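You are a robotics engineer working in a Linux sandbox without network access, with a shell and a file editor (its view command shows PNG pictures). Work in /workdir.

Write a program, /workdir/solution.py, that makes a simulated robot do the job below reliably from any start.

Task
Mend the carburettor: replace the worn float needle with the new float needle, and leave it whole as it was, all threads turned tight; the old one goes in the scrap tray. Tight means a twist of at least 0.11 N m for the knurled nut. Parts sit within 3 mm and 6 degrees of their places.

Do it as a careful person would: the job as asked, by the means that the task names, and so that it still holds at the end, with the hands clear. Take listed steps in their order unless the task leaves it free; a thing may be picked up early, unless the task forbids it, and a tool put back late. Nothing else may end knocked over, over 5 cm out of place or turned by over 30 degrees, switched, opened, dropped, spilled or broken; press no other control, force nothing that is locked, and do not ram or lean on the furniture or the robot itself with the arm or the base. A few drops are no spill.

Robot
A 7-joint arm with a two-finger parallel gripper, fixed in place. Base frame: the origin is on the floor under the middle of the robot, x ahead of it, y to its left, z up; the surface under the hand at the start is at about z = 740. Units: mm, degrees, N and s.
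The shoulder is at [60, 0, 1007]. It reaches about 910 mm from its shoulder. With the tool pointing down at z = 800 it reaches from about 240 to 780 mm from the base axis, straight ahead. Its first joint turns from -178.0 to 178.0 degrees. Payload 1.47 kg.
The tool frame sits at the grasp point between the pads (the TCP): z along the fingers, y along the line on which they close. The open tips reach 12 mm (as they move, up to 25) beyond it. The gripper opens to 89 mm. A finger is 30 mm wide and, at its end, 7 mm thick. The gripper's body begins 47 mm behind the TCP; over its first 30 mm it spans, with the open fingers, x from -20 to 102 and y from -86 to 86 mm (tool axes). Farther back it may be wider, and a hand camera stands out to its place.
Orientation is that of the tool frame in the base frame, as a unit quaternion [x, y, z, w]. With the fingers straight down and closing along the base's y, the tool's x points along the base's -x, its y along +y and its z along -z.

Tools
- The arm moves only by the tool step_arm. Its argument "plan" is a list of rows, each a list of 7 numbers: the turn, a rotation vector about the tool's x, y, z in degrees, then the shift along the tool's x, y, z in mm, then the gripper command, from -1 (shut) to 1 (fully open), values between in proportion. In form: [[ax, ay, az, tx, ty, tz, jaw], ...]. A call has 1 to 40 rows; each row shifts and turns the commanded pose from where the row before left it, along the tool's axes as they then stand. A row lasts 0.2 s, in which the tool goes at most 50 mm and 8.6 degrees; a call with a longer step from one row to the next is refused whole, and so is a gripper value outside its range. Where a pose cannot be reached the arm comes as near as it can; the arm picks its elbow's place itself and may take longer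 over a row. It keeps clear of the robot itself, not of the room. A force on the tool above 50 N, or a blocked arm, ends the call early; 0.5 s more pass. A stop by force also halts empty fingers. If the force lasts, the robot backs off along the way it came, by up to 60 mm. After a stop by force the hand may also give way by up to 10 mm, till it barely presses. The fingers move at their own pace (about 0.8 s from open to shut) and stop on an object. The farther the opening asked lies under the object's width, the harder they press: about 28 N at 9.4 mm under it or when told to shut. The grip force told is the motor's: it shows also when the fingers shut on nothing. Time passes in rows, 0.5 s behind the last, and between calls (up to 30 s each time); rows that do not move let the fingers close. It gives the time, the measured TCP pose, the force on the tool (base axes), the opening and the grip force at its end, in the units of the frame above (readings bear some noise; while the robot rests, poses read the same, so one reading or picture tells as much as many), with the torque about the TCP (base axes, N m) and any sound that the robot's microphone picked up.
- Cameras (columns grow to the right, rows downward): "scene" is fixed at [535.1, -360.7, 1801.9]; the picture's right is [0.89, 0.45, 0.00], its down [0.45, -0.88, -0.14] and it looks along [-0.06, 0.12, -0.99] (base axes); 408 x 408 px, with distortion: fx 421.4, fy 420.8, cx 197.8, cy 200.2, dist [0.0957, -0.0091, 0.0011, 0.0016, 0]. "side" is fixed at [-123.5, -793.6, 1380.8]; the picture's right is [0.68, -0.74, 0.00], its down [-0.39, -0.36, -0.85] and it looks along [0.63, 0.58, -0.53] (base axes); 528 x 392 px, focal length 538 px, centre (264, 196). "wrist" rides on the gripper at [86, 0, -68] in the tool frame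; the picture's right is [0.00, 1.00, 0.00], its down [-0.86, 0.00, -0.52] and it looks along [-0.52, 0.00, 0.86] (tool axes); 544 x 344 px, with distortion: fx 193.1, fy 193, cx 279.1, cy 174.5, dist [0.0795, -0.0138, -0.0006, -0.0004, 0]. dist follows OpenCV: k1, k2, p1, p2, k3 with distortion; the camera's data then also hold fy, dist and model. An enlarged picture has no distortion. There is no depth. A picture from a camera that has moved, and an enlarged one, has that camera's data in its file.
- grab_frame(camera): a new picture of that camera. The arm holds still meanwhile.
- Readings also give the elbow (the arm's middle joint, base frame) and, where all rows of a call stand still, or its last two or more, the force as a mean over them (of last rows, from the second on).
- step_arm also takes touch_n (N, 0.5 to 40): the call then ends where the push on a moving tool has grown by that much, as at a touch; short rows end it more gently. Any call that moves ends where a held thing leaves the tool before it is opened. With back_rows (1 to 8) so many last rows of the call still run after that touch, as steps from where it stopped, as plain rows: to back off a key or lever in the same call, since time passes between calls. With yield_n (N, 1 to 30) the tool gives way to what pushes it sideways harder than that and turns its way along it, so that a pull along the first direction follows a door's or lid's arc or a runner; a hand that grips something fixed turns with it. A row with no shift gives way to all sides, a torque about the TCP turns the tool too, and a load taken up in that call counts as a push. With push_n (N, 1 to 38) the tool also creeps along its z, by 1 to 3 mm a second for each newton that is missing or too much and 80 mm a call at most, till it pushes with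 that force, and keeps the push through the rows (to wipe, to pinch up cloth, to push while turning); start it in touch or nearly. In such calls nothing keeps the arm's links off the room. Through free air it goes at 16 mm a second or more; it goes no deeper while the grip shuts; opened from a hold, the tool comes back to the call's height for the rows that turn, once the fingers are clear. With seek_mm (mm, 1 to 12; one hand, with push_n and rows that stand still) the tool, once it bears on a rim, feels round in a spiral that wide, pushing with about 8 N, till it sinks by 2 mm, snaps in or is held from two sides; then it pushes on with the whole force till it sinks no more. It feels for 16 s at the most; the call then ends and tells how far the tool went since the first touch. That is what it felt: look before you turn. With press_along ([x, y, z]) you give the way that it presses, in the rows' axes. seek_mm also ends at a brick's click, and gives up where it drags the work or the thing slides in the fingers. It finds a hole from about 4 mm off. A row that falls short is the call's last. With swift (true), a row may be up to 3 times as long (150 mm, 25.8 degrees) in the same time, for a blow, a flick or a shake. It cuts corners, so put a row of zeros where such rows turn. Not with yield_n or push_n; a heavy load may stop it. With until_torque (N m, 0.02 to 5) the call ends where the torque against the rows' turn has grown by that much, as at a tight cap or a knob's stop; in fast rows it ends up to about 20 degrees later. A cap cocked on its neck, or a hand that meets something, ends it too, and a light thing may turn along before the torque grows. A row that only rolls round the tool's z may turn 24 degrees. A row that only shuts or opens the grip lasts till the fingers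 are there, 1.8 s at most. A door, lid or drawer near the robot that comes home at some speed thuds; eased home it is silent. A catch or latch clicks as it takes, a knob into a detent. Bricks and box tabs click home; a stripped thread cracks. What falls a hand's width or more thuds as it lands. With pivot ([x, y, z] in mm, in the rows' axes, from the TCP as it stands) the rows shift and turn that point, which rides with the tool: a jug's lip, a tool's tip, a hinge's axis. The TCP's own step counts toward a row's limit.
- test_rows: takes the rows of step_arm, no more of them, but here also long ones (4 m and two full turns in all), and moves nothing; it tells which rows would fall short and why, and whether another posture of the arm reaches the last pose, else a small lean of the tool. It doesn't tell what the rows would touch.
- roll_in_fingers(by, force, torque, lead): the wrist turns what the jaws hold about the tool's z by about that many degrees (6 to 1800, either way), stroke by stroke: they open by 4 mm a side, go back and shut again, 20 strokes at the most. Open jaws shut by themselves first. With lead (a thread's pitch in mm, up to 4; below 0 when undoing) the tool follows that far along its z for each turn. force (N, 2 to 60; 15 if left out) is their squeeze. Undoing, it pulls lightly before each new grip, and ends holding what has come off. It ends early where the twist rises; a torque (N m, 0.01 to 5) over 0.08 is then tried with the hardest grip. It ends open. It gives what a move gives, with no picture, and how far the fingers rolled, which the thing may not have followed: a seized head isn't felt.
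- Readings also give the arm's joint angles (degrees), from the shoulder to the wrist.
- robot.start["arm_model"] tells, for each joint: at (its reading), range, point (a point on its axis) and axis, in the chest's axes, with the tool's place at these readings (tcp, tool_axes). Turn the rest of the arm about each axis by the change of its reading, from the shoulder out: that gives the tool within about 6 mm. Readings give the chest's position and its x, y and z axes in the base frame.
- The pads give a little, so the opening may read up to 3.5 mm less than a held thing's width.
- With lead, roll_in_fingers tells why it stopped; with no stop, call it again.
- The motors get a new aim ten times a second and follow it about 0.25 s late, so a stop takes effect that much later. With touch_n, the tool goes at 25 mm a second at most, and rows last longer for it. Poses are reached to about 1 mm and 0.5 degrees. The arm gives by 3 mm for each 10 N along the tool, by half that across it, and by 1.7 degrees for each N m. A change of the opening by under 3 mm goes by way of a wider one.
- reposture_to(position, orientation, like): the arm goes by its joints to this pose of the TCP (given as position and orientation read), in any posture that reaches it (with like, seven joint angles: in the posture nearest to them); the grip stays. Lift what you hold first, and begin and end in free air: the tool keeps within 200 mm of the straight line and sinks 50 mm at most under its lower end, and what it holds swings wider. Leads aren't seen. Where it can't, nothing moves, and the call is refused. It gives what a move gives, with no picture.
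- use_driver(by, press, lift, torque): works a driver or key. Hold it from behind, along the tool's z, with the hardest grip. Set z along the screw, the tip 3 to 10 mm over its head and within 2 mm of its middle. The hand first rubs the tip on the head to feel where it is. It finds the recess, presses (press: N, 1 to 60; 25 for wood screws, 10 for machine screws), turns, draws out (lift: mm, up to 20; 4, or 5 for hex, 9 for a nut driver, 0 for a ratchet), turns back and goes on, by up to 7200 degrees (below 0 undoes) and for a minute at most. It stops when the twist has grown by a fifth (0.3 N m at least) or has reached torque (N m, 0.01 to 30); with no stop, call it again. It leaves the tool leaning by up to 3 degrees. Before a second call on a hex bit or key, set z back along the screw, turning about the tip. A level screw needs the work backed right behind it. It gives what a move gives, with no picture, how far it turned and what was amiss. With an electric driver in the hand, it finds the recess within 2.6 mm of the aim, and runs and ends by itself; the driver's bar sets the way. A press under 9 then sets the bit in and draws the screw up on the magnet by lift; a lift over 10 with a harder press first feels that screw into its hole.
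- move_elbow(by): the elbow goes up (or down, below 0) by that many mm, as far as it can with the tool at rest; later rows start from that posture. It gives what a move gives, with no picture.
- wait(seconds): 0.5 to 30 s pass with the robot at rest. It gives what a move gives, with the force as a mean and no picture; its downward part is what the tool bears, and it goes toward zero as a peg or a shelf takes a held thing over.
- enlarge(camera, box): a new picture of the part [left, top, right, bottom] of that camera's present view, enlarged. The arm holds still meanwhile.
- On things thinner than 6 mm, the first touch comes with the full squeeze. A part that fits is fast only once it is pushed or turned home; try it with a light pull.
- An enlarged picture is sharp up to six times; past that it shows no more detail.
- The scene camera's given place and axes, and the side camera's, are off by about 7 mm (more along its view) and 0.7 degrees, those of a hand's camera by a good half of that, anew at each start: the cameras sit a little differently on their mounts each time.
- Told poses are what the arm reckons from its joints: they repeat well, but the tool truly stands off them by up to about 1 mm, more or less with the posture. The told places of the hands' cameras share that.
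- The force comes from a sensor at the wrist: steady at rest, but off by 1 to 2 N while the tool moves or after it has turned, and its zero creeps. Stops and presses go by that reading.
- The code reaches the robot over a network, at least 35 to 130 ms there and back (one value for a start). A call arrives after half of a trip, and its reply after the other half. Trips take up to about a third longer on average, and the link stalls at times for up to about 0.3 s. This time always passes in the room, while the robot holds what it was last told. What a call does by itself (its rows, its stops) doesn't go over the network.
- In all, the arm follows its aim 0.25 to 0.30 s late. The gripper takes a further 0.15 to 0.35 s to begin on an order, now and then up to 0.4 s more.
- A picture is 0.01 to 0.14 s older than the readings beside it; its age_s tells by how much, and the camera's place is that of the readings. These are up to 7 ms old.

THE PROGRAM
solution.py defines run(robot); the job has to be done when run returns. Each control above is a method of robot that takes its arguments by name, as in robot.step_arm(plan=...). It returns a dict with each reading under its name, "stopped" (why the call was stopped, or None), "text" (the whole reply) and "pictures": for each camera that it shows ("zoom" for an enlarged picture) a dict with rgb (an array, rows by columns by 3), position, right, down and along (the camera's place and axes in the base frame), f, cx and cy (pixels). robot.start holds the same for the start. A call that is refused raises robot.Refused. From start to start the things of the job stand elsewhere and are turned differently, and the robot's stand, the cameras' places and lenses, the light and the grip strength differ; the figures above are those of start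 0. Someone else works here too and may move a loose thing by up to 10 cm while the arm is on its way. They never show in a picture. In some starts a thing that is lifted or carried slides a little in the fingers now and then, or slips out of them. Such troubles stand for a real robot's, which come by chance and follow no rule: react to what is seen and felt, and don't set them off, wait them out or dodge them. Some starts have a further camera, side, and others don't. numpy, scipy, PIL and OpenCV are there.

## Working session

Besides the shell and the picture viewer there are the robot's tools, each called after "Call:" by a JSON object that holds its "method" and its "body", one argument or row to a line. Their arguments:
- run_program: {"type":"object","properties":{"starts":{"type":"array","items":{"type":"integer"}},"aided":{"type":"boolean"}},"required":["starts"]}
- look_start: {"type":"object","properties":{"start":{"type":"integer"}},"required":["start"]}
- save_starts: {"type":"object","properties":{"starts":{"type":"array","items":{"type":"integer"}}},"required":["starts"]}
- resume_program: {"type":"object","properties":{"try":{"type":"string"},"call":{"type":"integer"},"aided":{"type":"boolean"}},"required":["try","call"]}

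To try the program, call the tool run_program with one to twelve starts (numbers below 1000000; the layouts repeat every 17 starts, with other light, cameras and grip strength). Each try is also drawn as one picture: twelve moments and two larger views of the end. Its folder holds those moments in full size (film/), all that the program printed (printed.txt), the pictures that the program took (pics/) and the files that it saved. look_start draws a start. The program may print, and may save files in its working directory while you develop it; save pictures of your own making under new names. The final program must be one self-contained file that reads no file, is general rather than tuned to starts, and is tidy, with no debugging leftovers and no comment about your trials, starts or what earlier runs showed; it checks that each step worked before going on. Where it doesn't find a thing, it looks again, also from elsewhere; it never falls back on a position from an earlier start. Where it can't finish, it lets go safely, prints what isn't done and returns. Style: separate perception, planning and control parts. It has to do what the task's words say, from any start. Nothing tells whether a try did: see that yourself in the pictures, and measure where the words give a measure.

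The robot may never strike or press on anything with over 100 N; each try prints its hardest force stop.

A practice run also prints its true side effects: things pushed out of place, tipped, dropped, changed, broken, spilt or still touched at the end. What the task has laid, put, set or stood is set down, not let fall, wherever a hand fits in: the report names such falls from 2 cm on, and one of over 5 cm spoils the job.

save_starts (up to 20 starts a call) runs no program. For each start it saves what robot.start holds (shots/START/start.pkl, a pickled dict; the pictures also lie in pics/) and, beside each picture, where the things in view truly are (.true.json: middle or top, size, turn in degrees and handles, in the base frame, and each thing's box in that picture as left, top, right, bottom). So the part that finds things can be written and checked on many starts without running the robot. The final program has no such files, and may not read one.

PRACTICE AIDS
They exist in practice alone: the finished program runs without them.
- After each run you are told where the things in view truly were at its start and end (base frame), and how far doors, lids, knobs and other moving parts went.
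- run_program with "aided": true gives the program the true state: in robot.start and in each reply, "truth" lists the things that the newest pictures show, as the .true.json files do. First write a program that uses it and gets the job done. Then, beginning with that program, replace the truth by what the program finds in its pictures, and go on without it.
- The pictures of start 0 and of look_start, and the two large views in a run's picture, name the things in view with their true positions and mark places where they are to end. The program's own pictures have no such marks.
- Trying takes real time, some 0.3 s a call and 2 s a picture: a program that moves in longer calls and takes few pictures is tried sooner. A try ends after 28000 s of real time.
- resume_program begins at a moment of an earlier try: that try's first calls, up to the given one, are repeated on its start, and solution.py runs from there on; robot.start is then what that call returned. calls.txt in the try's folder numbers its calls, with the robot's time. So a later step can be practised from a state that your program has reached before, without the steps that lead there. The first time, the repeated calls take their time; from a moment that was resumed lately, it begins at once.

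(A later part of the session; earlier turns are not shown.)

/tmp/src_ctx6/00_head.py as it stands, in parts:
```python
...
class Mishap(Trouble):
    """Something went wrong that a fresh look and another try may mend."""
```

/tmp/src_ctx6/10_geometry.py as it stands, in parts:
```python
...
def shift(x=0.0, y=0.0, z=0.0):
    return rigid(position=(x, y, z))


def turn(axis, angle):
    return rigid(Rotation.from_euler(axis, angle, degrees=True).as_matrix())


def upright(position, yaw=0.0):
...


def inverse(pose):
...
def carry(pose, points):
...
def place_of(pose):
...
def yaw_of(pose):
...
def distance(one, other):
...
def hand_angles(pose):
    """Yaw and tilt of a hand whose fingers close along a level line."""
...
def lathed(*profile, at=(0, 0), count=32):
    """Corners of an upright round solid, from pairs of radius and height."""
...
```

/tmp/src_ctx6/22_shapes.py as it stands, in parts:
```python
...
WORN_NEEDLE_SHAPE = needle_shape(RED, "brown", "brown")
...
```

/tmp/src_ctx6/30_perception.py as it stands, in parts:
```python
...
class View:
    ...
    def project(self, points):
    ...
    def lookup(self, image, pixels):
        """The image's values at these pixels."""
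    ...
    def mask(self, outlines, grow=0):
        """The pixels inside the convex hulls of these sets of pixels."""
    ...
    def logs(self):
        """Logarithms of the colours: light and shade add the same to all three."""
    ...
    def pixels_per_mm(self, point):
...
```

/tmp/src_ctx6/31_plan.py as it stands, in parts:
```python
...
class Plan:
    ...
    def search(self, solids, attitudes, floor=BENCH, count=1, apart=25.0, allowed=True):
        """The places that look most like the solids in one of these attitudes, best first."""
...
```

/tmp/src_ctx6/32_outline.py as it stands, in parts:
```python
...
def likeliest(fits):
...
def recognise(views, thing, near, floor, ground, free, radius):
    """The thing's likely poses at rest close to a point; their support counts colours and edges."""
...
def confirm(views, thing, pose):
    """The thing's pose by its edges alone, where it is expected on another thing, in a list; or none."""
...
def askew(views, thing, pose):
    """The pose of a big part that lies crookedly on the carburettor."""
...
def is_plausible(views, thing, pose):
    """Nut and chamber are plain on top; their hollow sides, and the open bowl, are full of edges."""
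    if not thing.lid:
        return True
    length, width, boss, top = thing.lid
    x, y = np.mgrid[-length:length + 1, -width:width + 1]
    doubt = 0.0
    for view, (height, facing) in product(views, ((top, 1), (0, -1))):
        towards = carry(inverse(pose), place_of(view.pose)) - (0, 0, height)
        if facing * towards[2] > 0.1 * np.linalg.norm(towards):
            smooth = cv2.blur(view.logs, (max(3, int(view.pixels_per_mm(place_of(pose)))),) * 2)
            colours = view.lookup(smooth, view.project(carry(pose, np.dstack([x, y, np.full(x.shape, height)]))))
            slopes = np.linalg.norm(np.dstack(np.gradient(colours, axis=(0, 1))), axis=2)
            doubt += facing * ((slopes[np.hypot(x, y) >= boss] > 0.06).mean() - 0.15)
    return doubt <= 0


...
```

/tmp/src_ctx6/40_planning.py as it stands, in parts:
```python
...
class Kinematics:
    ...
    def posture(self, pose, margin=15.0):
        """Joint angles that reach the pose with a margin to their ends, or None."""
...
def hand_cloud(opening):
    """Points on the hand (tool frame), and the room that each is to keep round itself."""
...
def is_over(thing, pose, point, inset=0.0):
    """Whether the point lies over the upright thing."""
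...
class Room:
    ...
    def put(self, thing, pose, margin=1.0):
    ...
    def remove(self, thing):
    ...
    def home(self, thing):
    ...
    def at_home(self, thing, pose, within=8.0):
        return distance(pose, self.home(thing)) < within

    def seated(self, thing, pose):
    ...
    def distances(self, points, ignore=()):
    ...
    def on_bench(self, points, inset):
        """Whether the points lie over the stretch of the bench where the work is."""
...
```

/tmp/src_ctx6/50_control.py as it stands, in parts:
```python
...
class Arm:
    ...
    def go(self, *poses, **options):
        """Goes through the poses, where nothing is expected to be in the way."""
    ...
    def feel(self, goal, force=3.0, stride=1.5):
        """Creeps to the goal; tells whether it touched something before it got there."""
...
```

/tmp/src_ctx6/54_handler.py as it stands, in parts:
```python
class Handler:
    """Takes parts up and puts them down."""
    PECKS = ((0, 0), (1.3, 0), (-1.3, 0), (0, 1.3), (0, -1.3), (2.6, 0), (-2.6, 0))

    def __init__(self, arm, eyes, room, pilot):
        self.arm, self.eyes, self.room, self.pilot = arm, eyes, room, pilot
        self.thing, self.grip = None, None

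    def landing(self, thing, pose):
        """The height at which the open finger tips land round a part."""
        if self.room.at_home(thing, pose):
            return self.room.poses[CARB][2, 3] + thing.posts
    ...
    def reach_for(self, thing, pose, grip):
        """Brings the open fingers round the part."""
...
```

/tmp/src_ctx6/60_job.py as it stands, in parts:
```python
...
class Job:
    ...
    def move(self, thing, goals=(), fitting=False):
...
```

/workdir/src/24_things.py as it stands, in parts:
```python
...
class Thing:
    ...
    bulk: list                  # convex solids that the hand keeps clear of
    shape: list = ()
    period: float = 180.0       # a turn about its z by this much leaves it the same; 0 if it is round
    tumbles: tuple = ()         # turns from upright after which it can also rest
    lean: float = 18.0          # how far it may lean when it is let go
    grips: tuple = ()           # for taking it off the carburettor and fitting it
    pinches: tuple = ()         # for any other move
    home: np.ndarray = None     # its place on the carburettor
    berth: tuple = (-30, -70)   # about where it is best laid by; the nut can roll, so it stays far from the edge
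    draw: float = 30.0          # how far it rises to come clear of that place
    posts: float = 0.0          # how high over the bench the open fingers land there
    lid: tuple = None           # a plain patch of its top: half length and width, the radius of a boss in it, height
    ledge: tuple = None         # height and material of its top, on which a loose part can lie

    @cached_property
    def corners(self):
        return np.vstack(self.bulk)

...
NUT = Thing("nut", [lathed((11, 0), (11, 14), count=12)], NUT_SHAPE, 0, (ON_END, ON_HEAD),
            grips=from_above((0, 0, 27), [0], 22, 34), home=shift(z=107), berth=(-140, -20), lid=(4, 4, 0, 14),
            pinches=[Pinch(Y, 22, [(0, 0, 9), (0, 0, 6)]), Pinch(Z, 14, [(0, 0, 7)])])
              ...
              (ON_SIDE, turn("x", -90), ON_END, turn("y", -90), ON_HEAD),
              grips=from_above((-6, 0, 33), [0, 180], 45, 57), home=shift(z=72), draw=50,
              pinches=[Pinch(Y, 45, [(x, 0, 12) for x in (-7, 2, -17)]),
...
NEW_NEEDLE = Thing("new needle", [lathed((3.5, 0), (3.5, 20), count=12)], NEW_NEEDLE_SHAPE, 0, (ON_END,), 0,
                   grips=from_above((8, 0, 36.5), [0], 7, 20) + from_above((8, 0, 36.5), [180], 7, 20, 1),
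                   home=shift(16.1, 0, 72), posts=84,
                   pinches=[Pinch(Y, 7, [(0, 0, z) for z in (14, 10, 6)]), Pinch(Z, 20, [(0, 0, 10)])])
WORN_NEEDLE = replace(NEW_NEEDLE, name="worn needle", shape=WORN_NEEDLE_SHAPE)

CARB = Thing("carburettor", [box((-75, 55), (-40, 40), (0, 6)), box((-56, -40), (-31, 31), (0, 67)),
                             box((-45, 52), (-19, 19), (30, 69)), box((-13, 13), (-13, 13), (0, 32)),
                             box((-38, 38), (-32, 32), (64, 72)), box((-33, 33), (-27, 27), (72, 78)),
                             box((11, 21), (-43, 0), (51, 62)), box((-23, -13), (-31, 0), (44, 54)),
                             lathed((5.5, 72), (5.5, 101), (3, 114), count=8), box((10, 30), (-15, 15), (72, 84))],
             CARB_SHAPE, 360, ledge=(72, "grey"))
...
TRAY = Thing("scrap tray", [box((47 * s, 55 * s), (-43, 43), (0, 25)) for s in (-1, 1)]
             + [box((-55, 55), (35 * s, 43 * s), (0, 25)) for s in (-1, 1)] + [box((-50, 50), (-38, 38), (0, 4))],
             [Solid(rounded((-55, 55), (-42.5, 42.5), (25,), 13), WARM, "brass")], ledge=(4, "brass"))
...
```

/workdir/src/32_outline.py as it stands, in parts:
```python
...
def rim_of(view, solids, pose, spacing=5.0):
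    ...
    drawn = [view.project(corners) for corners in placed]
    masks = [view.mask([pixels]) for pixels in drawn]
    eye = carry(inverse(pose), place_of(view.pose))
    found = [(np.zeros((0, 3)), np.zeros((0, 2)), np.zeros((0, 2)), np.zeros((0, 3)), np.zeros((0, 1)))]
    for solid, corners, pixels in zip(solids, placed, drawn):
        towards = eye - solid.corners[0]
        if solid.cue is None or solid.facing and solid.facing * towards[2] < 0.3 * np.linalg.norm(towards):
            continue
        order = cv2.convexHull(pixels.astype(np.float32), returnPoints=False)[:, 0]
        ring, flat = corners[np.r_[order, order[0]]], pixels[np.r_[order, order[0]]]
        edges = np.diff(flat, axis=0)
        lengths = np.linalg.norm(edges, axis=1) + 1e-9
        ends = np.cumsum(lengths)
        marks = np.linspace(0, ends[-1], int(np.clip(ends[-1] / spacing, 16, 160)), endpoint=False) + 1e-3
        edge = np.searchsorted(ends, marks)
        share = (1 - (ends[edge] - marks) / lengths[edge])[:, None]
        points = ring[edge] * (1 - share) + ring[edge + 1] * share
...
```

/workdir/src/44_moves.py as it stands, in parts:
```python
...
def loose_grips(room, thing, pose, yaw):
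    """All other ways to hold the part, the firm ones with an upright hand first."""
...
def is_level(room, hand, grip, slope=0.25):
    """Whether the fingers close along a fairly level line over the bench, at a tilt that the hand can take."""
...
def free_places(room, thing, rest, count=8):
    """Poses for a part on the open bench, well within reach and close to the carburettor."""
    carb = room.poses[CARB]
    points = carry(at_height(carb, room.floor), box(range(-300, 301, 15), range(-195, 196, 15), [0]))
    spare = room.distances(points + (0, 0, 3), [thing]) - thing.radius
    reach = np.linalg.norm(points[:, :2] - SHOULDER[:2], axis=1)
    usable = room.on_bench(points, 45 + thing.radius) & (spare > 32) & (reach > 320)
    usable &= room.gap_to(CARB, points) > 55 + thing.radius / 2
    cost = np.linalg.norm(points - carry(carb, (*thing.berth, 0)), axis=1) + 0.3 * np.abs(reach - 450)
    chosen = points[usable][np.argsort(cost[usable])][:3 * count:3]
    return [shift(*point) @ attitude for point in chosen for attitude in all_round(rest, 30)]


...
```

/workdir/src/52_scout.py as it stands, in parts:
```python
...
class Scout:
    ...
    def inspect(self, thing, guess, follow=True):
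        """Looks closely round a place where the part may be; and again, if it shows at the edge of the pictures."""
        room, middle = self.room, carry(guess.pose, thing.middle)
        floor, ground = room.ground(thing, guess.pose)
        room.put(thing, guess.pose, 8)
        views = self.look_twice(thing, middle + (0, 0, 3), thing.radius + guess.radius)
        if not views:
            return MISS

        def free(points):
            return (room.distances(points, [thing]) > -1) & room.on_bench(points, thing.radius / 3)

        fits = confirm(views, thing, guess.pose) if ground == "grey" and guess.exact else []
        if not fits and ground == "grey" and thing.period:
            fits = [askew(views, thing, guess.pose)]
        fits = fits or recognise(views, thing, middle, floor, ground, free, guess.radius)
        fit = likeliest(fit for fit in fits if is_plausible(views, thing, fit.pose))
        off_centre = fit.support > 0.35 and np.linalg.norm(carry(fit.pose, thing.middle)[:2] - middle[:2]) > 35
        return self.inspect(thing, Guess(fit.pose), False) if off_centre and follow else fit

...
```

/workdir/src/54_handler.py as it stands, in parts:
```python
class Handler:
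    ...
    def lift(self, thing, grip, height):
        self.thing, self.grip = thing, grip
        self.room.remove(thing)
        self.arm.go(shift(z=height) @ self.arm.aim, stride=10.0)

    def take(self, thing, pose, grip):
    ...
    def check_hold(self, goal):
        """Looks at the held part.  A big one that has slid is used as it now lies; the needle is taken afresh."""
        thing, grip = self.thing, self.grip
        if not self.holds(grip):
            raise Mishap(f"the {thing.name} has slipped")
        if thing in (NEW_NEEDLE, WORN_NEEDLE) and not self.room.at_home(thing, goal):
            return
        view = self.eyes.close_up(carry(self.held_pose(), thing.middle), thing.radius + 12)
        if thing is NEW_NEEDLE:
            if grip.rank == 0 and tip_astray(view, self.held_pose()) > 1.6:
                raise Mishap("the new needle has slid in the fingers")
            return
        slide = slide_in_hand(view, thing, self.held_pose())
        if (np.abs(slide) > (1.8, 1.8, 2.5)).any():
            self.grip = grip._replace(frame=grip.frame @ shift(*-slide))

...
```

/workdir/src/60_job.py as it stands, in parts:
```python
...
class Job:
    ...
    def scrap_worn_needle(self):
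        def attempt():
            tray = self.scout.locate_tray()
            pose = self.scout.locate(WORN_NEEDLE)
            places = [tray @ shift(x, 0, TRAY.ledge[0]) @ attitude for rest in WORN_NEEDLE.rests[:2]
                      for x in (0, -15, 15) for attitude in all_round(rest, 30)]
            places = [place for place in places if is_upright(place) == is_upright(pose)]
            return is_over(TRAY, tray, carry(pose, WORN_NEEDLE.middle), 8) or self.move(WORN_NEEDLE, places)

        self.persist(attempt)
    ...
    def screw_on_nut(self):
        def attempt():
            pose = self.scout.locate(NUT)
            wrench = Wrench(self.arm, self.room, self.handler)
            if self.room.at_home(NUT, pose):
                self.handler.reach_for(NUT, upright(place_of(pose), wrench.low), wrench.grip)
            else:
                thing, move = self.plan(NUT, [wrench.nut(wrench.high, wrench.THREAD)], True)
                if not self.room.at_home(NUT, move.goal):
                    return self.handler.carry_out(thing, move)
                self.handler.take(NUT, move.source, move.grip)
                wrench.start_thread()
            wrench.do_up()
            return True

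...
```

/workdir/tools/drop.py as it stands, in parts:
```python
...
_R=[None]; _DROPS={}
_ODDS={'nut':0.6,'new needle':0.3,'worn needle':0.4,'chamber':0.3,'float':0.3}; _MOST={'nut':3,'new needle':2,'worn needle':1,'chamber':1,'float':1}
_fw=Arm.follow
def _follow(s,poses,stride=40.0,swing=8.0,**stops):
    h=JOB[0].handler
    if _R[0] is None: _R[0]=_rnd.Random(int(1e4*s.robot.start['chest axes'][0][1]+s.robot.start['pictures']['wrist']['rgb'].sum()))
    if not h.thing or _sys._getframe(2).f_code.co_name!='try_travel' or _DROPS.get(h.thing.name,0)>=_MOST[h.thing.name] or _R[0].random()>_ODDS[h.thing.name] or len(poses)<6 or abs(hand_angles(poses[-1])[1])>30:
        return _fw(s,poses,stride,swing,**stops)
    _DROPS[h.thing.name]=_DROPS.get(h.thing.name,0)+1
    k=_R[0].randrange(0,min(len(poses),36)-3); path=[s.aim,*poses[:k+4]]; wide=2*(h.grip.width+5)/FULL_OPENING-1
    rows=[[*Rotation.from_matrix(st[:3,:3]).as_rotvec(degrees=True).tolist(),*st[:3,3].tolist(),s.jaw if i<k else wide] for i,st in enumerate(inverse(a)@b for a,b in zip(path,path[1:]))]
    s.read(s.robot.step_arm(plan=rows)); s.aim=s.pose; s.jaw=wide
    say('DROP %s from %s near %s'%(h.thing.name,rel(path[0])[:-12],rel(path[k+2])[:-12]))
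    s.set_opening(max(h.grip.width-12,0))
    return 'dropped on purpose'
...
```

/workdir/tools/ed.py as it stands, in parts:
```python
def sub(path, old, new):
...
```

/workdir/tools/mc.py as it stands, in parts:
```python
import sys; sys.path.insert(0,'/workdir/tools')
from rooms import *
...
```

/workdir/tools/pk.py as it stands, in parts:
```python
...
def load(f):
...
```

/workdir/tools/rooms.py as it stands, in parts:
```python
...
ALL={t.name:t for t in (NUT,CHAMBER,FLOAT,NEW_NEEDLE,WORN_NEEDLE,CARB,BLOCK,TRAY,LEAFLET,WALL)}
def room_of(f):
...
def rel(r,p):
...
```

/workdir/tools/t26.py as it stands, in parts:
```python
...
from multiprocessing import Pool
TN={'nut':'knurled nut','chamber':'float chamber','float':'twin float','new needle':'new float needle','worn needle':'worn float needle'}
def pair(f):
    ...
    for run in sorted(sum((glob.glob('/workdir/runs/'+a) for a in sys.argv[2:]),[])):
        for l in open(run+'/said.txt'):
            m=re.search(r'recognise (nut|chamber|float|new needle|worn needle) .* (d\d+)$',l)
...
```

```bash
cd /workdir && cat > tools/t29.py <<'EOF'
# plainness statistics of nut/chamber faces, and the ring test for a seated needle
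from t26 import *
def shares(views,thing,pose,mode):
    length,width,boss,top=thing.lid; x,y=np.mgrid[-length:length+1,-width:width+1]; out=[]
    for view,(height,facing) in product(views,((top,1),(0,-1))):
        towards=carry(inverse(pose),place_of(view.pose))-(0,0,height)
        if facing*towards[2]>0.1*np.linalg.norm(towards):
            smooth=cv2.blur(view.logs,(max(3,int(view.pixels_per_mm(place_of(pose)))),)*2)
            c=view.lookup(smooth,view.project(carry(pose,np.dstack([x,y,np.full(x.shape,height)]))))
            if mode: c=c[...,:2].mean(2,keepdims=True)*1.73
            s=np.linalg.norm(np.dstack(np.gradient(c,axis=(0,1))),axis=2); out.append((facing,(s[np.hypot(x,y)>=boss]>0.06).mean(),np.median(s),np.percentile(s,85)))
    return out
def ring(views,thing,pose):
    out=[]
    for v in views:
        px=v.project(carry(pose,lathed((4.6,8),count=48)))
        head=v.mask([v.project(carry(pose,lathed((2.7,12),(2.7,16.8))))]); body=v.mask([v.project(carry(pose,thing.corners))],4)
        warm=v.lookup(v.logs[...,1]-v.logs[...,2],px); a,b=v.lookup(head,px),~v.lookup(body,px)
        out.append((np.median(warm[b])-np.median(warm[a]) if a.any() else np.nan,a.sum()))
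    return out
def one(job):
    run,kind,name,d,line=job; t=ALL[name]; f=glob.glob(run+'/'+d+'*')[0]; vs=pair(f); r,_=room_of(f)
    if t.lid:
        if kind=='confirm': p=confirm(vs,t,r.poses[t]); p=p[0].pose if p else None
        else:
            m=re.search(r'\[([^\]]*)\] y(\S+) up(\S+)',line.split('] ',1)[1]); up=float(m.group(3))
            if abs(up)<0.9: return
            p=r.poses[CARB]@upright(np.array(m.group(1).split(),float),0); q=turn('y',180) if up<0 else np.eye(4)
            p=p@turn('z',float(m.group(2))-yaw_of(q))@q
        return p is not None and (run[-12:],d,name,round(p[2,2]),shares(vs,t,p,0),shares(vs,t,p,1))
    if kind=='confirm' and r.at_home(t,r.poses[t]): return run[-12:],d,name,line.split(name)[1][:30],ring(vs,t,r.home(t))
jobs=[]
for run in sorted(glob.glob('/workdir/runs/02[4569]_*')+glob.glob('/workdir/runs/031*')):
    for l in open(run+'/said.txt'):
        m=re.search(r'(recognise|confirm) (nut|chamber|new needle|worn needle) 0\.[5-9].* (d\d+)$',l)
        if m: jobs.append((run,*m.groups(),l))
with Pool(2) as p: res=[r for r in p.map(one,jobs) if r]
pickle.dump(res,open('/tmp/t29.pkl','wb'))
for name in ('nut','chamber'):
  for mode in (4,5):
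    for facing in (1,-1):
        a=[(round(np.mean([s[1] for s in r[mode]]),2),round(np.mean([s[3] for s in r[mode]]),3),r[0][-8:]+r[1]) for r in res if r[2]==name and r[3]==facing and r[mode]]; a.sort(reverse=facing>0); print(name,mode,facing,len(a),str(a[:5]).replace('np.float64','').replace('np.float32',''))
for name in ('new needle','worn needle'):
    a=sorted((round(float(np.mean([x[0] for x in r[4]])),2),r[3].split('[')[1][-14:].split(']')[0][-4:],int(min(x[1] for x in r[4]))) for r in res if r[2]==name); print(name,len(a),a[:22],a[-1])
EOF
python3 tools/t29.py
```

```text
nut 4 1 201 [((0.98), (0.754), '_start16d075'), ((0.98), (0.716), '_start16d069'), ((0.96), (0.566), '_start16d021'), ((0.95), (0.582), '_start16d056'), ((0.94), (0.724), '_start16d067')]
nut 4 -1 7 [((0.46), (0.567), 'start138d109'), ((0.78), (1.114), 'start101d057'), ((0.79), (0.97), 'start127d021'), ((0.85), (1.021), 'start138d111'), ((0.85), (1.045), 'start136d119')]
nut 5 1 201 [((0.98), (0.571), '_start16d075'), ((0.97), (0.574), '_start16d069'), ((0.93), (0.519), '_start16d073'), ((0.93), (0.452), '_start16d021'), ((0.93), (0.434), '_start16d056')]
nut 5 -1 7 [((0.43), (0.377), 'start138d109'), ((0.68), (0.65), 'start127d021'), ((0.76), (0.571), 'start138d111'), ((0.77), (0.662), 'start101d057'), ((0.8), (0.585), 'start136d119')]
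chamber 4 1 203 [((0.46), (0.123), '4_start9d063'), ((0.46), (0.123), '4_start9d035'), ((0.46), (0.122), '4_start9d052'), ((0.45), (0.122), '4_start9d076'), ((0.45), (0.118), '4_start9d087')]
chamber 4 -1 9 [((0.34), (0.113), 'start114d026'), ((0.39), (0.167), 'start129d026'), ((0.42), (0.111), 'start136d056'), ((0.44), (0.118), 'start101d113'), ((0.46), (0.117), 'start136d035')]
chamber 5 1 203 [((0.45), (0.119), '4_start9d063'), ((0.45), (0.119), '4_start9d035'), ((0.44), (0.117), '4_start9d052'), ((0.44), (0.115), '4_start9d087'), ((0.43), (0.119), '4_start9d076')]
chamber 5 -1 9 [((0.34), (0.112), 'start114d026'), ((0.38), (0.162), 'start129d026'), ((0.4), (0.108), 'start136d056'), ((0.43), (0.116), 'start101d113'), ((0.44), (0.114), 'start136d035')]
new needle 34 [(0.01, '70. ', 11), (0.66, '72.8', 11), (0.68, '72. ', 11), (0.68, '72.2', 10), (0.68, '72.5', 11), (0.69, '72.2', 11), (0.69, '72.5', 11), (0.69, '72.6', 11), (0.69, '73. ', 11), (0.69, '73. ', 11), (0.7, '71.9', 11), (0.7, '72. ', 11), (0.7, '72.2', 11), (0.7, '72.3', 11), (0.7, '72.3', 11), (0.71, '71.4', 11), (0.71, '71.6', 11), (0.71, '71.9', 11), (0.71, '71.9', 11), (0.71, '72.1', 10), (0.71, '72.5', 11), (0.72, '70.9', 10)] (0.81, '71.9', 11)
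worn needle 52 [(-0.09, '69.2', 11), (-0.08, '69.5', 11), (-0.07, '69.9', 11), (-0.06, '69.5', 11), (-0.04, '69.6', 11), (-0.03, '70. ', 11), (-0.03, '70.3', 11), (-0.03, '70.3', 11), (0.01, '69.8', 11), (0.03, '69.8', 11), (0.04, '70.1', 11), (0.07, '70.1', 11), (0.39, '71.9', 11), (0.41, '2.', 11), (0.41, '70.8', 11), (0.41, '72.3', 11), (0.42, '71.3', 11), (0.42, '72. ', 11), (0.43, '71.8', 11), (0.43, '72.2', 11), (0.43, '72.4', 11), (0.44, '71.4', 11)] (0.61, '72.4', 11)
```

```bash
cd /workdir && python3 - <<'EOF'
import pickle,numpy as np
res=pickle.load(open('/tmp/t29.pkl','rb'))
for name in ('nut','chamber'):
  for mode in (4,5):
        a=[(round(float(np.mean([s[1] for s in r[mode]])),2),r[0][-12:].replace('_start','_')+r[1]) for r in res if r[2]==name and r[3]==1 and r[mode] and r[0][-7:] not in('start16','_start9')]; a.sort(reverse=True); print(name,mode,len(a),[x for x in a[:30:2]] if mode==5 else [x[0] for x in a[:30]])
EOF
```

```text
nut 4 189 [0.91, 0.9, 0.89, 0.88, 0.88, 0.87, 0.85, 0.75, 0.75, 0.75, 0.73, 0.49, 0.43, 0.4, 0.4, 0.37, 0.36, 0.31, 0.3, 0.3, 0.29, 0.28, 0.27, 0.27, 0.27, 0.26, 0.25, 0.19, 0.09, 0.09]
nut 5 189 [(0.82, '031_138d038'), (0.78, '031_138d086'), (0.77, '031_138d105'), (0.76, '031_138d095'), (0.72, '025_101d048'), (0.7, '025_101d039'), (0.09, '031_133d111'), (0.08, '031_133d051'), (0.07, '031_133d062'), (0.05, '031_133d092'), (0.04, '031_133d137'), (0.03, '031_133d141'), (0.03, '031_133d023'), (0.02, '031_133d126'), (0.02, '031_133d032')]
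chamber 4 192 [0.12, 0.02, 0.02, 0.02, 0.02, 0.02, 0.02, 0.01, 0.01, 0.01, 0.01, 0.01, 0.01, 0.01, 0.01, 0.01, 0.01, 0.01, 0.01, 0.01, 0.01, 0.01, 0.01, 0.01, 0.01, 0.01, 0.01, 0.01, 0.01, 0.01]
chamber 5 192 [(0.12, '026_112d076'), (0.02, '031_138d081'), (0.02, '029_119d054'), (0.01, 's/024_2d065'), (0.01, 's/024_2d033'), (0.01, '031_136d073'), (0.01, '031_135d110'), (0.01, '031_129d087'), (0.01, '031_129d024'), (0.01, '031_127d023'), (0.01, '029_125d054'), (0.01, '029_125d024'), (0.01, '029_121d091'), (0.01, '029_121d060'), (0.01, '029_119d057')]
```

```bash
cd /workdir && f(){ sed 's/true tilt None//; s/the commanded pose.*//' | grep -v "note_loose\|STOPPED\|recover done" | cut -c1-140; }; tail -8 runs/031_start130/said.txt | f; echo; sed -n '/^\[331/,/^\[38[5-9]/p' runs/031_start135/said.txt | head -20 | f; grep -v "^   #" runs/031_start135/log.txt | awk '$1>=353 && $1<=358' | cut -c1-170 | sed 's/step_arm //; s/_follow<//'; python3 tools/rep.py 031 129 132 136 137 138 | cut -c1-900 | sed 's/!try_travel:arm stopped: dropped on purpose/D/g'
```

```text
[172 t330] RAISE in try_travel Mishap('the arm stopped: dropped on purpose')
[186 t353] recognise worn needle 0.00    next - d042
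[196 t361] spot worn needle 0.57 [122.5 -18.4   4.1] y60 up0.00 | 0.38 [-129.7   71.2    0.6] y90 up1.00 | 0.28 [-125.4   23.8    0.6] y90 u
[201 t377] recognise worn needle 0.66 [134.4  -1.4   3.8] y-129 up0.00   next 0.66/0 d051
[202 t383] END cpu 37 j3max 88 j7max 142

[331 t651] recognise chamber 0.62 [ 150.1 -104.    -0.5] y135 up1.00   next 0.51/-1 d110
[336 t662] take chamber yaw -45 tilt 0 op 58.0
[338 t665] slide_in_hand chamber 0.47 shift [-0.3 -0.   0.2]  d112
[341 t672] lower chamber [ 0.  0. 72.] y0 up1.00 yaw 0 tilt 0 short -0.6
[347 t681] confirm chamber 0.57 [ 0.4  0.5 71.8] y-0 up1.00  d113
[351 t689] recognise nut 0.69 [-134.1 -104.4   -0.4] y46 up1.00   next 0.53/-1 d115
[356 t700] take nut yaw -179 tilt 0 op 10.3
[357 t700] RAISE in try_travel Mishap('the arm stopped: stopped in row 1: the held thing left the tool; 
[363 t709] recognise nut 0.69 [-134.1 -104.6   -0.2] y43 up1.00   next 0.51/-1 d117
[368 t719] take nut yaw 88 tilt 0 op 10.0
[369 t720] RAISE in try_travel Mishap('the arm stopped: stopped in row 1: the held thing left the tool; 
[375 t728] recognise nut 0.69 [-132.7 -104.6   -0.2] y43 up1.00   next 0.52/-1 d119
[380 t738] take nut yaw 178 tilt 0 op 21.6
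[382 t742] slide_in_hand nut 0.73 shift [ 0.9 -0.  -0.4]  d121
[385 t747] lower nut [  0.   0. 113.] y166 up1.00 yaw 166 tilt 0 short -0.2
353 t694 follow<go<try_travel n8 {} p[390.3 318.2 797.7] a[136.3   0.1] F[-0.4  1.2 -0.3] T[-0.18, -0.04, 0.01] op34.4 g0 j[ 12.2 -88.7] 
354 t697 follow<feel<land n11 {'touch_n': 3.0} p[390.8 318.3 767.5] a[136.3   0. ] F[ 0.5  0.1 -0.1] T[0.0, 0.07, 0.0] op34.4 g0 j[ 11.5 -87.4] 
355 t698 set_opening<squeeze<take<g n1 {} p[390.7 318.3 767.4] a[136.3   0. ] F[0.1 0.  0.1] T[0.0, 0.02, 0.01] op21.6 g28 j[ 11.5 -87.4] 
356 t700 follow<go<lift n3 {} p[390.1 318.5 798.4] a[136.4  -0. ] F[0.1 0.3 0.1] T[-0.05, 0.0, -0.01] op10.3 g0 j[ 12.7 -88.6] 
357 t700 follow<go<try_travel n15 {} p[390.6 318.7 799.1] a[136.3  -0. ] F[ 0.  -0.1 -0.3] T[0.01, 0.0, 0.01] op10.3 g0 j[ 12.7 -88.6] stopped in row 1: 
358 t701 set_opening<release<recover<g n1 {} p[390.3 318.3 798.5] a[136.3  -0. ] F[ 0.  -0.1 -0.1] T[0.01, 0.0, 0.0] op10.3 g0 j[ 12.7 -88.6] 
== 129 L10 566 t1082 | new needle up0.00 | 127:D | chamber up-1.00 | new needle up0.00 | 201:D | new needle up0.00 | chamber up-1.00 | chamber up0.00 | new needle up0.00 | 298:D | new needle up0.00 | 465:D | nut up0.00 | END cpu 63 j3max 49 j7max 166 
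== 132 L13 452 t860 | r.28 | 42:spot | new needle up0.00 | 119:D | c.47 | new needle up0.00 | 212:D | new needle up0.00 | 226:D | new needle up0.00 | 297:D | END cpu 56 j3max 38 j7max 162 
== 136 L0 657 t1256 | 126:D | r.27 | 141:spot | chamber up-1.00 | 206:D | new needle up0.00 | chamber up-1.00 | chamber up0.00 | 242:!try_travel: row 8: held thing left tool | r.30 | 258:spot | chamber up0.00 | new needle up0.00 | 323:D | new needle up0.00 | 464:D | r.00 | 481:spot | nut up-1.00 | 492:!try_travel: row 2: held thing left tool | nut up-1.00 | 521:D | r.00 | 535:spot | 546:D | r.00 | 560:spot | nut up0.00 | END cpu 100 j3max 117 j7max 166 
== 137 L1 451 t876 | new needle up0.00 | 78:D | new needle up0.00 | 207:D | 357:!try_travel: row 3: held thing left tool | 370:D | END cpu 60 j3max 153 j7max 148 
== 138 L2 534 t1028 | new needle up0.00 | 152:D | 170:spot | c.12 | r.00 | r.42 | 246:D | 296:short new needle 3.6 | 300:short new needle 4.1 | 304:short new needle 3.8 | 377:spot | c.14 | r.00 | r.42 | r.00 | 416:D | nut up-1.00 | END cpu 105 j3max 78 j7max 163 
```

```bash
cd /workdir && cat > /tmp/e1.py <<'EOF'
import sys; sys.path.insert(0,'/workdir/tools')
from ed import *
sub('src/32_outline.py','''            smooth = cv2.blur(view.logs, (max(3, int(view.pixels_per_mm(place_of(pose)))),) * 2)
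            colours = view.lookup(smooth, view.project(carry(pose, np.dstack([x, y, np.full(x.shape, height)]))))
            slopes = np.linalg.norm(np.dstack(np.gradient(colours, axis=(0, 1))), axis=2)
            doubt += facing * ((slopes[np.hypot(x, y) >= boss] > 0.06).mean() - 0.15)
    return doubt <= 0
''','''            smooth = cv2.blur(view.logs[..., :2].mean(2), (max(3, int(view.pixels_per_mm(place_of(pose)))),) * 2)
            shades = view.lookup(smooth, view.project(carry(pose, np.dstack([x, y, np.full(x.shape, height)]))))
            slopes = np.hypot(*np.gradient(shades))
            doubt += facing * ((slopes[np.hypot(x, y) >= boss] > 0.035).mean() - 0.22)
    return doubt <= 0


def is_seat_filled(views, seat):
    """Whether a needle stands in the seat: its head then hides a part of the seat's brass ring."""
    steps = []
    for view in views:
        ring = view.project(carry(seat, lathed((4.6, 8), count=48)))
        warmth = view.lookup(view.logs[..., 1] - view.logs[..., 2], ring)
        hidden, bare = (view.lookup(view.mask([view.project(carry(seat, lathed((radius, 12), (radius, 17))))]), ring)
                        for radius in (2.7, 4.5))
        if hidden.any() and not bare.all():
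            steps.append(np.median(warmth[~bare]) - np.median(warmth[hidden]))
    return bool(steps) and np.mean(steps) > 0.22
''')
sub('src/32_outline.py','''        hidden, bare = (view''','''        hidden, near = (view''')
sub('src/32_outline.py','''not bare.all():
            steps.append(np.median(warmth[~bare])''','''not near.all():
            steps.append(np.median(warmth[~near])''')
sub('src/52_scout.py','''        fits = confirm(views, thing, guess.pose) if ground == "grey" and guess.exact else []
        if not fits and ground == "grey" and thing.period:
            fits = [askew(views, thing, guess.pose)]
        fits = fits or recognise(views, thing, middle, floor, ground, free, guess.radius)
        fit = likeliest(fit for fit in fits if is_plausible(views, thing, fit.pose))
''','''        def credible(fit):
            if thing in NEEDLES and room.at_home(thing, fit.pose):
                return is_seat_filled(views, room.home(thing))
            return is_plausible(views, thing, fit.pose)

        fits = confirm(views, thing, guess.pose) if ground == "grey" and guess.exact else []
        if not any(map(credible, fits)):
            crooked = ground == "grey" and thing.period
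            fits = [askew(views, thing, guess.pose)] if crooked else recognise(
                views, thing, middle, floor, ground, free, guess.radius)
        fit = likeliest(filter(credible, fits))
''')
sub('src/24_things.py','''shape=WORN_NEEDLE_SHAPE)
''','''shape=WORN_NEEDLE_SHAPE)
NEEDLES = (NEW_NEEDLE, WORN_NEEDLE)
''')
sub('src/54_handler.py','thing in (NEW_NEEDLE, WORN_NEEDLE) and','thing in NEEDLES and')
sub('src/40_planning.py','''        return distance(pose, self.home(thing)) < within
''','''        return np.linalg.norm(carry(pose, thing.middle) - carry(self.home(thing), thing.middle)) < within
''')
sub('src/54_handler.py','''        self.thing, self.grip = thing, grip
        self.room.remove(thing)
        self.arm.go(shift(z=height) @ self.arm.aim, stride=10.0)
''','''        if self.arm.feel(shift(z=height) @ self.arm.aim, 12.0, 5.0):
            raise Mishap(f"the {thing.name} is caught")
        self.thing, self.grip = thing, grip
        self.room.remove(thing)
''')
sub('src/60_job.py','''                self.handler.reach_for(NUT, upright(place_of(pose), wrench.low), wrench.grip)
''','''                on_stud = upright(carry(pose, NUT.middle) - NUT.middle, wrench.low)
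                self.handler.reach_for(NUT, on_stud, wrench.grip)
''')
sub('src/60_job.py','''            return is_over(TRAY, tray, carry(pose, WORN_NEEDLE.middle), 8) or self.move(WORN_NEEDLE, places)
''','''            return is_over(TRAY, tray, carry(pose, WORN_NEEDLE.middle), 2) or self.move(WORN_NEEDLE, places)
''')
EOF
python3 /tmp/e1.py; grep -n "at_home" src/*.py | cut -c1-170
cat > /tmp/t9.py <<'EOF'
import sys; sys.path.insert(0,'/workdir/tools')
from rooms import *
r,v=room_of(sorted(glob.glob('/workdir/runs/031_start130/*.pkl'))[-1]); C=r.poses[CARB]; t=WORN_NEEDLE
p=C@shift(134.4,-1.4,3.8)@turn('z',-129)@turn('y',90); r.put(t,p)
for k,q in r.poses.items(): print(k.name,rel(r,q),end='; ')
def worst(h,o):
    cl,m=hand_cloud(round(o)); pts=carry(h,cl); d=r.distances(pts,[t])-m; i=d.argmin(); return round(d[i],1),cl[i].round().tolist(),carry(inverse(C),pts[i]).round().tolist()
best=[]
for src,g in loose_grips(r,t,p,0):
    h=src@g.frame
    if is_level(r,h,g,0.5) and r.kinematics.posture(h) is not None: best.append((min(worst(h@shift(z=-b),o) for b,o in ((0,g.gap),(0,g.width),(15,g.gap),(30,g.gap))),np.round(hand_angles(inverse(C)@h)).tolist(),g.gap))
best.sort(reverse=True); print(); print(best[:4])
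EOF
python3 /tmp/t9.py | sed 's/np.float64//g; s/\.0\b//g'; grep -h note_loose runs/031*/said.txt | grep -o "scrap tray \[ *\(1[89]\|20\)[^]]*\]" | sed 's/.*\[//' | awk '{print int($1+0.5)}' | sort -n | uniq -c | tr '\n' ' '
```

```text
src/40_planning.py:128:    def at_home(self, thing, pose, within=8.0):
src/40_planning.py:133:        seats = (seat for seat in thing.twins(self.home(thing), 360) if self.at_home(thing, pose, 2.5)
src/40_planning.py:139:        return thing in self.poses and self.at_home(thing, self.poses[thing], 1e-6)
src/44_moves.py:14:    return [pose] if thing.period or abs(pose[2, 2]) < 0.9 or room.at_home(thing, pose) else thing.twins(pose)
src/52_scout.py:145:            if thing in NEEDLES and room.at_home(thing, fit.pose):
src/54_handler.py:11:        if self.room.at_home(thing, pose):
src/54_handler.py:17:        return thing.draw if self.room.at_home(thing, pose) else APPROACH
src/54_handler.py:63:        if thing in NEEDLES and not self.room.at_home(thing, goal):
src/54_handler.py:103:        if self.room.at_home(thing, goal):
src/60_job.py:73:            if thing is NUT and self.room.at_home(NUT, pose):
src/60_job.py:115:            if self.room.at_home(NUT, pose):
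src/60_job.py:120:                if not self.room.at_home(NUT, move.goal):
wall [ -2. 238.   0.] y0 up1.00; leaflet [331. 139.   0.] y-177 up1.00; carburettor [0. 0. 0.] y-0 up1.00; scrap tray [200. -30.   1.] y180 up1.00; needle block [-171.   50.    1.] y-180 up1.00; new needle [-149.  -25.    1.] y89 up1.00; nut [-194.  -44.    1.] y88 up1.00; chamber [-44. 136.   0.] y-30 up1.00; float [-270.  -74.    1.] y-30 up1.00; worn needle [134.  -1.   4.] y-129 up0.00; 
[(((-4.2), [16, -20, 5], [145, 3, 21]), [-39, 0], 26), (((-4.2), [16, -20, 5], [145, 3, 20]), [-39, -10], 26), (((-4.2), [-16, 20, 5], [145, 3, 20]), [141, 10], 26), (((-5.1), [-23, -52, -50], [133, 54, 75]), [-39, 0], 32)]
      1 20       1 193       5 194       6 195       6 196       5 197       5 198       5 199      18 200       2 201 
```

```bash
cd /workdir && f(){ sed 's/true tilt None//; s/the commanded pose.*//' | grep -v "note_loose\|STOPPED\|recover done" | cut -c1-140; }; sed -n '/^\[19[5-9]/,/^\[26/p' runs/029_start124/said.txt | f | head -20; sed -n '/^\[28[3-9]/,/^\[31[2-9]/p' runs/031_start138/said.txt | f | head; sed -n '/^\[151/,/^\[19/p' runs/031_start138/said.txt | f | head -8; grep -h "lower new needle \[ *16" runs/02[469]*/said.txt runs/031*/said.txt | awk '{print $NF}' | sort -n | tr '\n' ' '
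```

```text
[198 t380] recognise new needle 0.61 [-166.7  136.    -0.2] y89 up1.00   next 0.18/0 d044
[203 t392] take new needle yaw 149 tilt 0 op 6.9
[206 t402] tip_astray 0.28  d046
[209 t407] lower new needle [16.1 -0.  72. ] y0 up1.00 yaw 0 tilt 0 short 2.6
[212 t410] lower new needle [17.4 -0.  72. ] y0 up1.00 yaw 0 tilt 0 short 6.1
[216 t415] lower new needle [14.8  0.  72. ] y0 up1.00 yaw 0 tilt 0 short 2.7
[220 t419] lower new needle [16.1 -1.3 72. ] y0 up1.00 yaw 0 tilt 0 short 2.8
[223 t422] lower new needle [16.1  1.3 72. ] y0 up1.00 yaw 0 tilt 0 short 5.7
[226 t426] lower new needle [18.7 -0.  72. ] y0 up1.00 yaw 0 tilt 0 short 7.6
[230 t431] lower new needle [13.5  0.  72. ] y0 up1.00 yaw 0 tilt 0 short 4.0
[235 t442] lower new needle [ 105.  -135.    -0.4] y-30 up1.00 yaw -30 tilt 0 short -0.1
[243 t453] recognise new needle 0.59 [ 105.6 -135.    -0.2] y89 up1.00   next 0.18/0 d047
[250 t465] take new needle yaw 59 tilt 0 op 6.9
[252 t469] tip_astray 0.14  d049
[255 t475] lower new needle [16.1 -0.  72. ] y0 up1.00 yaw 0 tilt 0 short -0.1
[262 t485] confirm new needle 0.67 [15.7  0.2 72.5] y0 up1.00  d050
[286 t538] recognise new needle 0.52 [  59.7 -105.6    0. ] y90 up1.00   next 0.17/0 d071
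[291 t547] take new needle yaw 90 tilt 0 op 6.8
[293 t552] tip_astray 0.14  d073
[296 t557] lower new needle [16.1  0.  72. ] y-0 up1.00 yaw 0 tilt 0 short 3.6
[300 t561] lower new needle [17.4 -0.  72. ] y-0 up1.00 yaw 0 tilt 0 short 4.1
[304 t566] lower new needle [14.8  0.  72. ] y-0 up1.00 yaw 0 tilt 0 short 3.8
[308 t570] lower new needle [16.1 -1.3 72. ] y-0 up1.00 yaw 0 tilt 0 short 0.2
[315 t580] confirm new needle 0.69 [16.1 -0.4 71.6] y-0 up1.00  d074
[151 t299] DROP nut from [  0.   0. 168.]  near [-75. -15. 168.] 
[152 t300] RAISE in try_travel Mishap('the arm stopped: dropped on purpose')
[158 t309] recognise nut 0.53 [-146.3   10.     0.5] y89 up1.00   next 0.45/0 d027
[162 t316] recognise nut 0.57 [-146.2   10.     0.3] y95 up1.00   next 0.44/0 d029
[170 t322] spot nut 0.57 [-145.9   11.1   14.2] y-90 up-1.00 | 0.19 [203.5   1.7  11.2] y-0 up0.00 | 0.19 [203.4 -61.   11.2] y-0 up0.00
[176 t337] recognise nut 0.56 [-145.9   10.1    0.4] y97 up1.00   next 0.44/0 d038
[180 t345] confirm nut 0.12 [ -1.2  -2.  106.9] y-0 up1.00  d040
[180 t345] recognise nut 0.00    next - d040
-0.8 -0.6 -0.6 -0.4 -0.4 -0.2 -0.1 -0.1 -0.1 -0.1 0.0 0.0 0.1 0.1 0.2 0.3 0.3 0.4 0.4 0.5 0.5 0.5 0.6 0.9 1.0 1.0 1.3 1.4 2.6 2.8 2.8 2.9 3.6 5.7 
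```

```bash
cd /workdir && sed -n 96,128p src/32_outline.py; cat > /tmp/t10.py <<'EOF'
import sys; sys.path.insert(0,'/workdir/tools')
from t26 import *
for run,d in (('031_start138','d027'),('031_start138','d029'),('031_start138','d109'),('031_start127','d021'),('031_start136','d119'),('025_start101','d057'),('025_start101','d048')):
    f=glob.glob('/workdir/runs/'+run+'/'+d+'*')[0]; vs=pair(f); r,_=room_of(f); t=NUT; g=r.poses[t]
    free=lambda p:(r.distances(p,[t])>-1)&r.on_bench(p,t.radius/3)
    fits=list(recognise(vs,t,carry(g,t.middle),r.floor,'bench',free,22))
    print(run,d,[(round(x.support,2),round(x.pose[2,2]),int(is_plausible(vs,t,x.pose))) for x in fits])
EOF
python3 /tmp/t10.py | sed 's/np.float[0-9]*//g'
```

```text
        else:
            peak = 1 + (strength * np.exp(-0.5 * (np.arange(-reach, reach + 1) / 4) ** 2))[:, 1:-1].argmax(1)
            left, middle, right = (strength[rows, peak + k] for k in (-1, 0, 1))
            gaps = peak - reach + np.clip((right - left) / np.maximum(4 * middle - 2 * left - 2 * right, 1e-6), -1, 1)
            weighted = slopes.T * (middle ** 2 / (1 + gaps ** 2))
            step = np.linalg.solve(weighted @ slopes + 2 * np.eye(6), weighted @ gaps - 2 * total)
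        pose = nudge(step) @ pose
        total += step
    weights = np.vstack([rim.weights for rim in rims])[:, 0]
    return Fit(pose, float(np.average(strength[:, reach - 1:reach + 2].max(1), weights=weights)))


def attitudes_of(thing, rest, step=15):
    """The ways in which a thing can be turned while it rests like this."""
    span = thing.period or step if abs(rest[2, 2]) > 0.9 else 360
    return all_round(rest, step, span)


def recognise(views, thing, near, floor, ground, free, radius):
    """The thing's likely poses at rest close to a point; their support counts colours and edges."""
    plan = Plan(views, near, radius + 2 * thing.radius, thing.radius / 22, ground)
    shape, allowed, matches = against(ground, thing.shape), free(plan.points(floor + 2)), []
    for rest in thing.rests:
        matches += plan.search(shape, attitudes_of(thing, rest), floor, 2, thing.radius, allowed)
        if abs(rest[2, 2]) < 0.9:
            flipped = [thing.resting(turn("z", 180) @ match.pose) for match in matches[-2:]]
            matches += plan.search(shape, flipped, floor, 2, thing.radius, allowed)
    slack = 2 + thing.radius / 15
    for match in matches:
        if match.score > 0.15:
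            fit = fit_outline([(view, shape) for view in views], match.pose, (slack, slack, 0.2, 0, 0, 10))
            yield Fit(fit.pose, (match.score + fit.support) / 2)

031_start138 d027 [(0.53, 1, 0), (0.45, 0, 1), (0.44, 0, 1), (0.38, -1, 1)]
031_start138 d029 [(0.57, 1, 0), (0.44, 0, 0), (0.41, 0, 0), (0.43, -1, 1)]
031_start138 d109 [(0.62, 1, 0), (0.49, 0, 0), (0.47, 0, 1), (0.65, -1, 1)]
031_start127 d021 [(0.65, 1, 0), (0.52, 0, 0), (0.47, 0, 1), (0.68, -1, 1)]
031_start136 d119 [(0.63, 1, 0), (0.46, 0, 0), (0.44, 0, 1), (0.65, -1, 1)]
025_start101 d057 [(0.67, 1, 0), (0.45, 0, 1), (0.45, 0, 0), (0.67, -1, 1)]
025_start101 d048 [(0.7, 1, 0), (0.47, 0, 1), (0.48, 0, 0), (0.66, -1, 1)]
```

```bash
cd /workdir && cat > /tmp/e1.py <<'EOF'
import sys; sys.path.insert(0,'/workdir/tools')
from ed import *
sub('src/44_moves.py','''    cost = np.linalg.norm(points - carry(carb, (*thing.berth, 0)), axis=1) + 0.3 * np.abs(reach - 450)
''','''    offsets = carry(inverse(carb), points)[:, :2] - thing.berth
    cost = np.linalg.norm(offsets * (1, 2), axis=1) + 0.3 * np.abs(reach - 450)
''')
sub('src/44_moves.py','''"""Poses for a part on the open bench, well within reach and close to the carburettor."""''','''"""Poses for a part on the open bench, well within reach and close to its berth."""''')
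sub('src/24_things.py','''    berth: tuple = (-30, -70)   # about where it is best laid by; the nut can roll, so it stays far from the edge
''','''    berth: tuple = (-140, -20)  # about where it is laid by: along the bench from the carburettor, far from the edge
''')
sub('src/24_things.py',''' berth=(-140, -20), lid''',''' lid''')
sub('src/24_things.py','''45, 57), home=shift(z=72), draw=50,''','''45, 57), home=shift(z=72), berth=(-30, -70), draw=50,''')
sub('src/54_handler.py','''(0, -1.3), (2.6, 0), (-2.6, 0))''','''(0, -1.3),
             (-0.9, -0.9), (0.9, 0.9), (-0.9, 0.9), (0.9, -0.9), (2.6, 0), (-2.6, 0))''')
sub('tools/drop.py',"'worn needle':0.4","'worn needle':0.15")
sub('tools/drop.py',"'nut':0.6,'new needle':0.3","'nut':0.4,'new needle':0.45")
sub('tools/drop.py',"'chamber':0.3,'float':0.3","'chamber':0.45,'float':0.4")
EOF
python3 /tmp/e1.py; tools/dev.sh tools/drop.py
```

```text
(no output)
```

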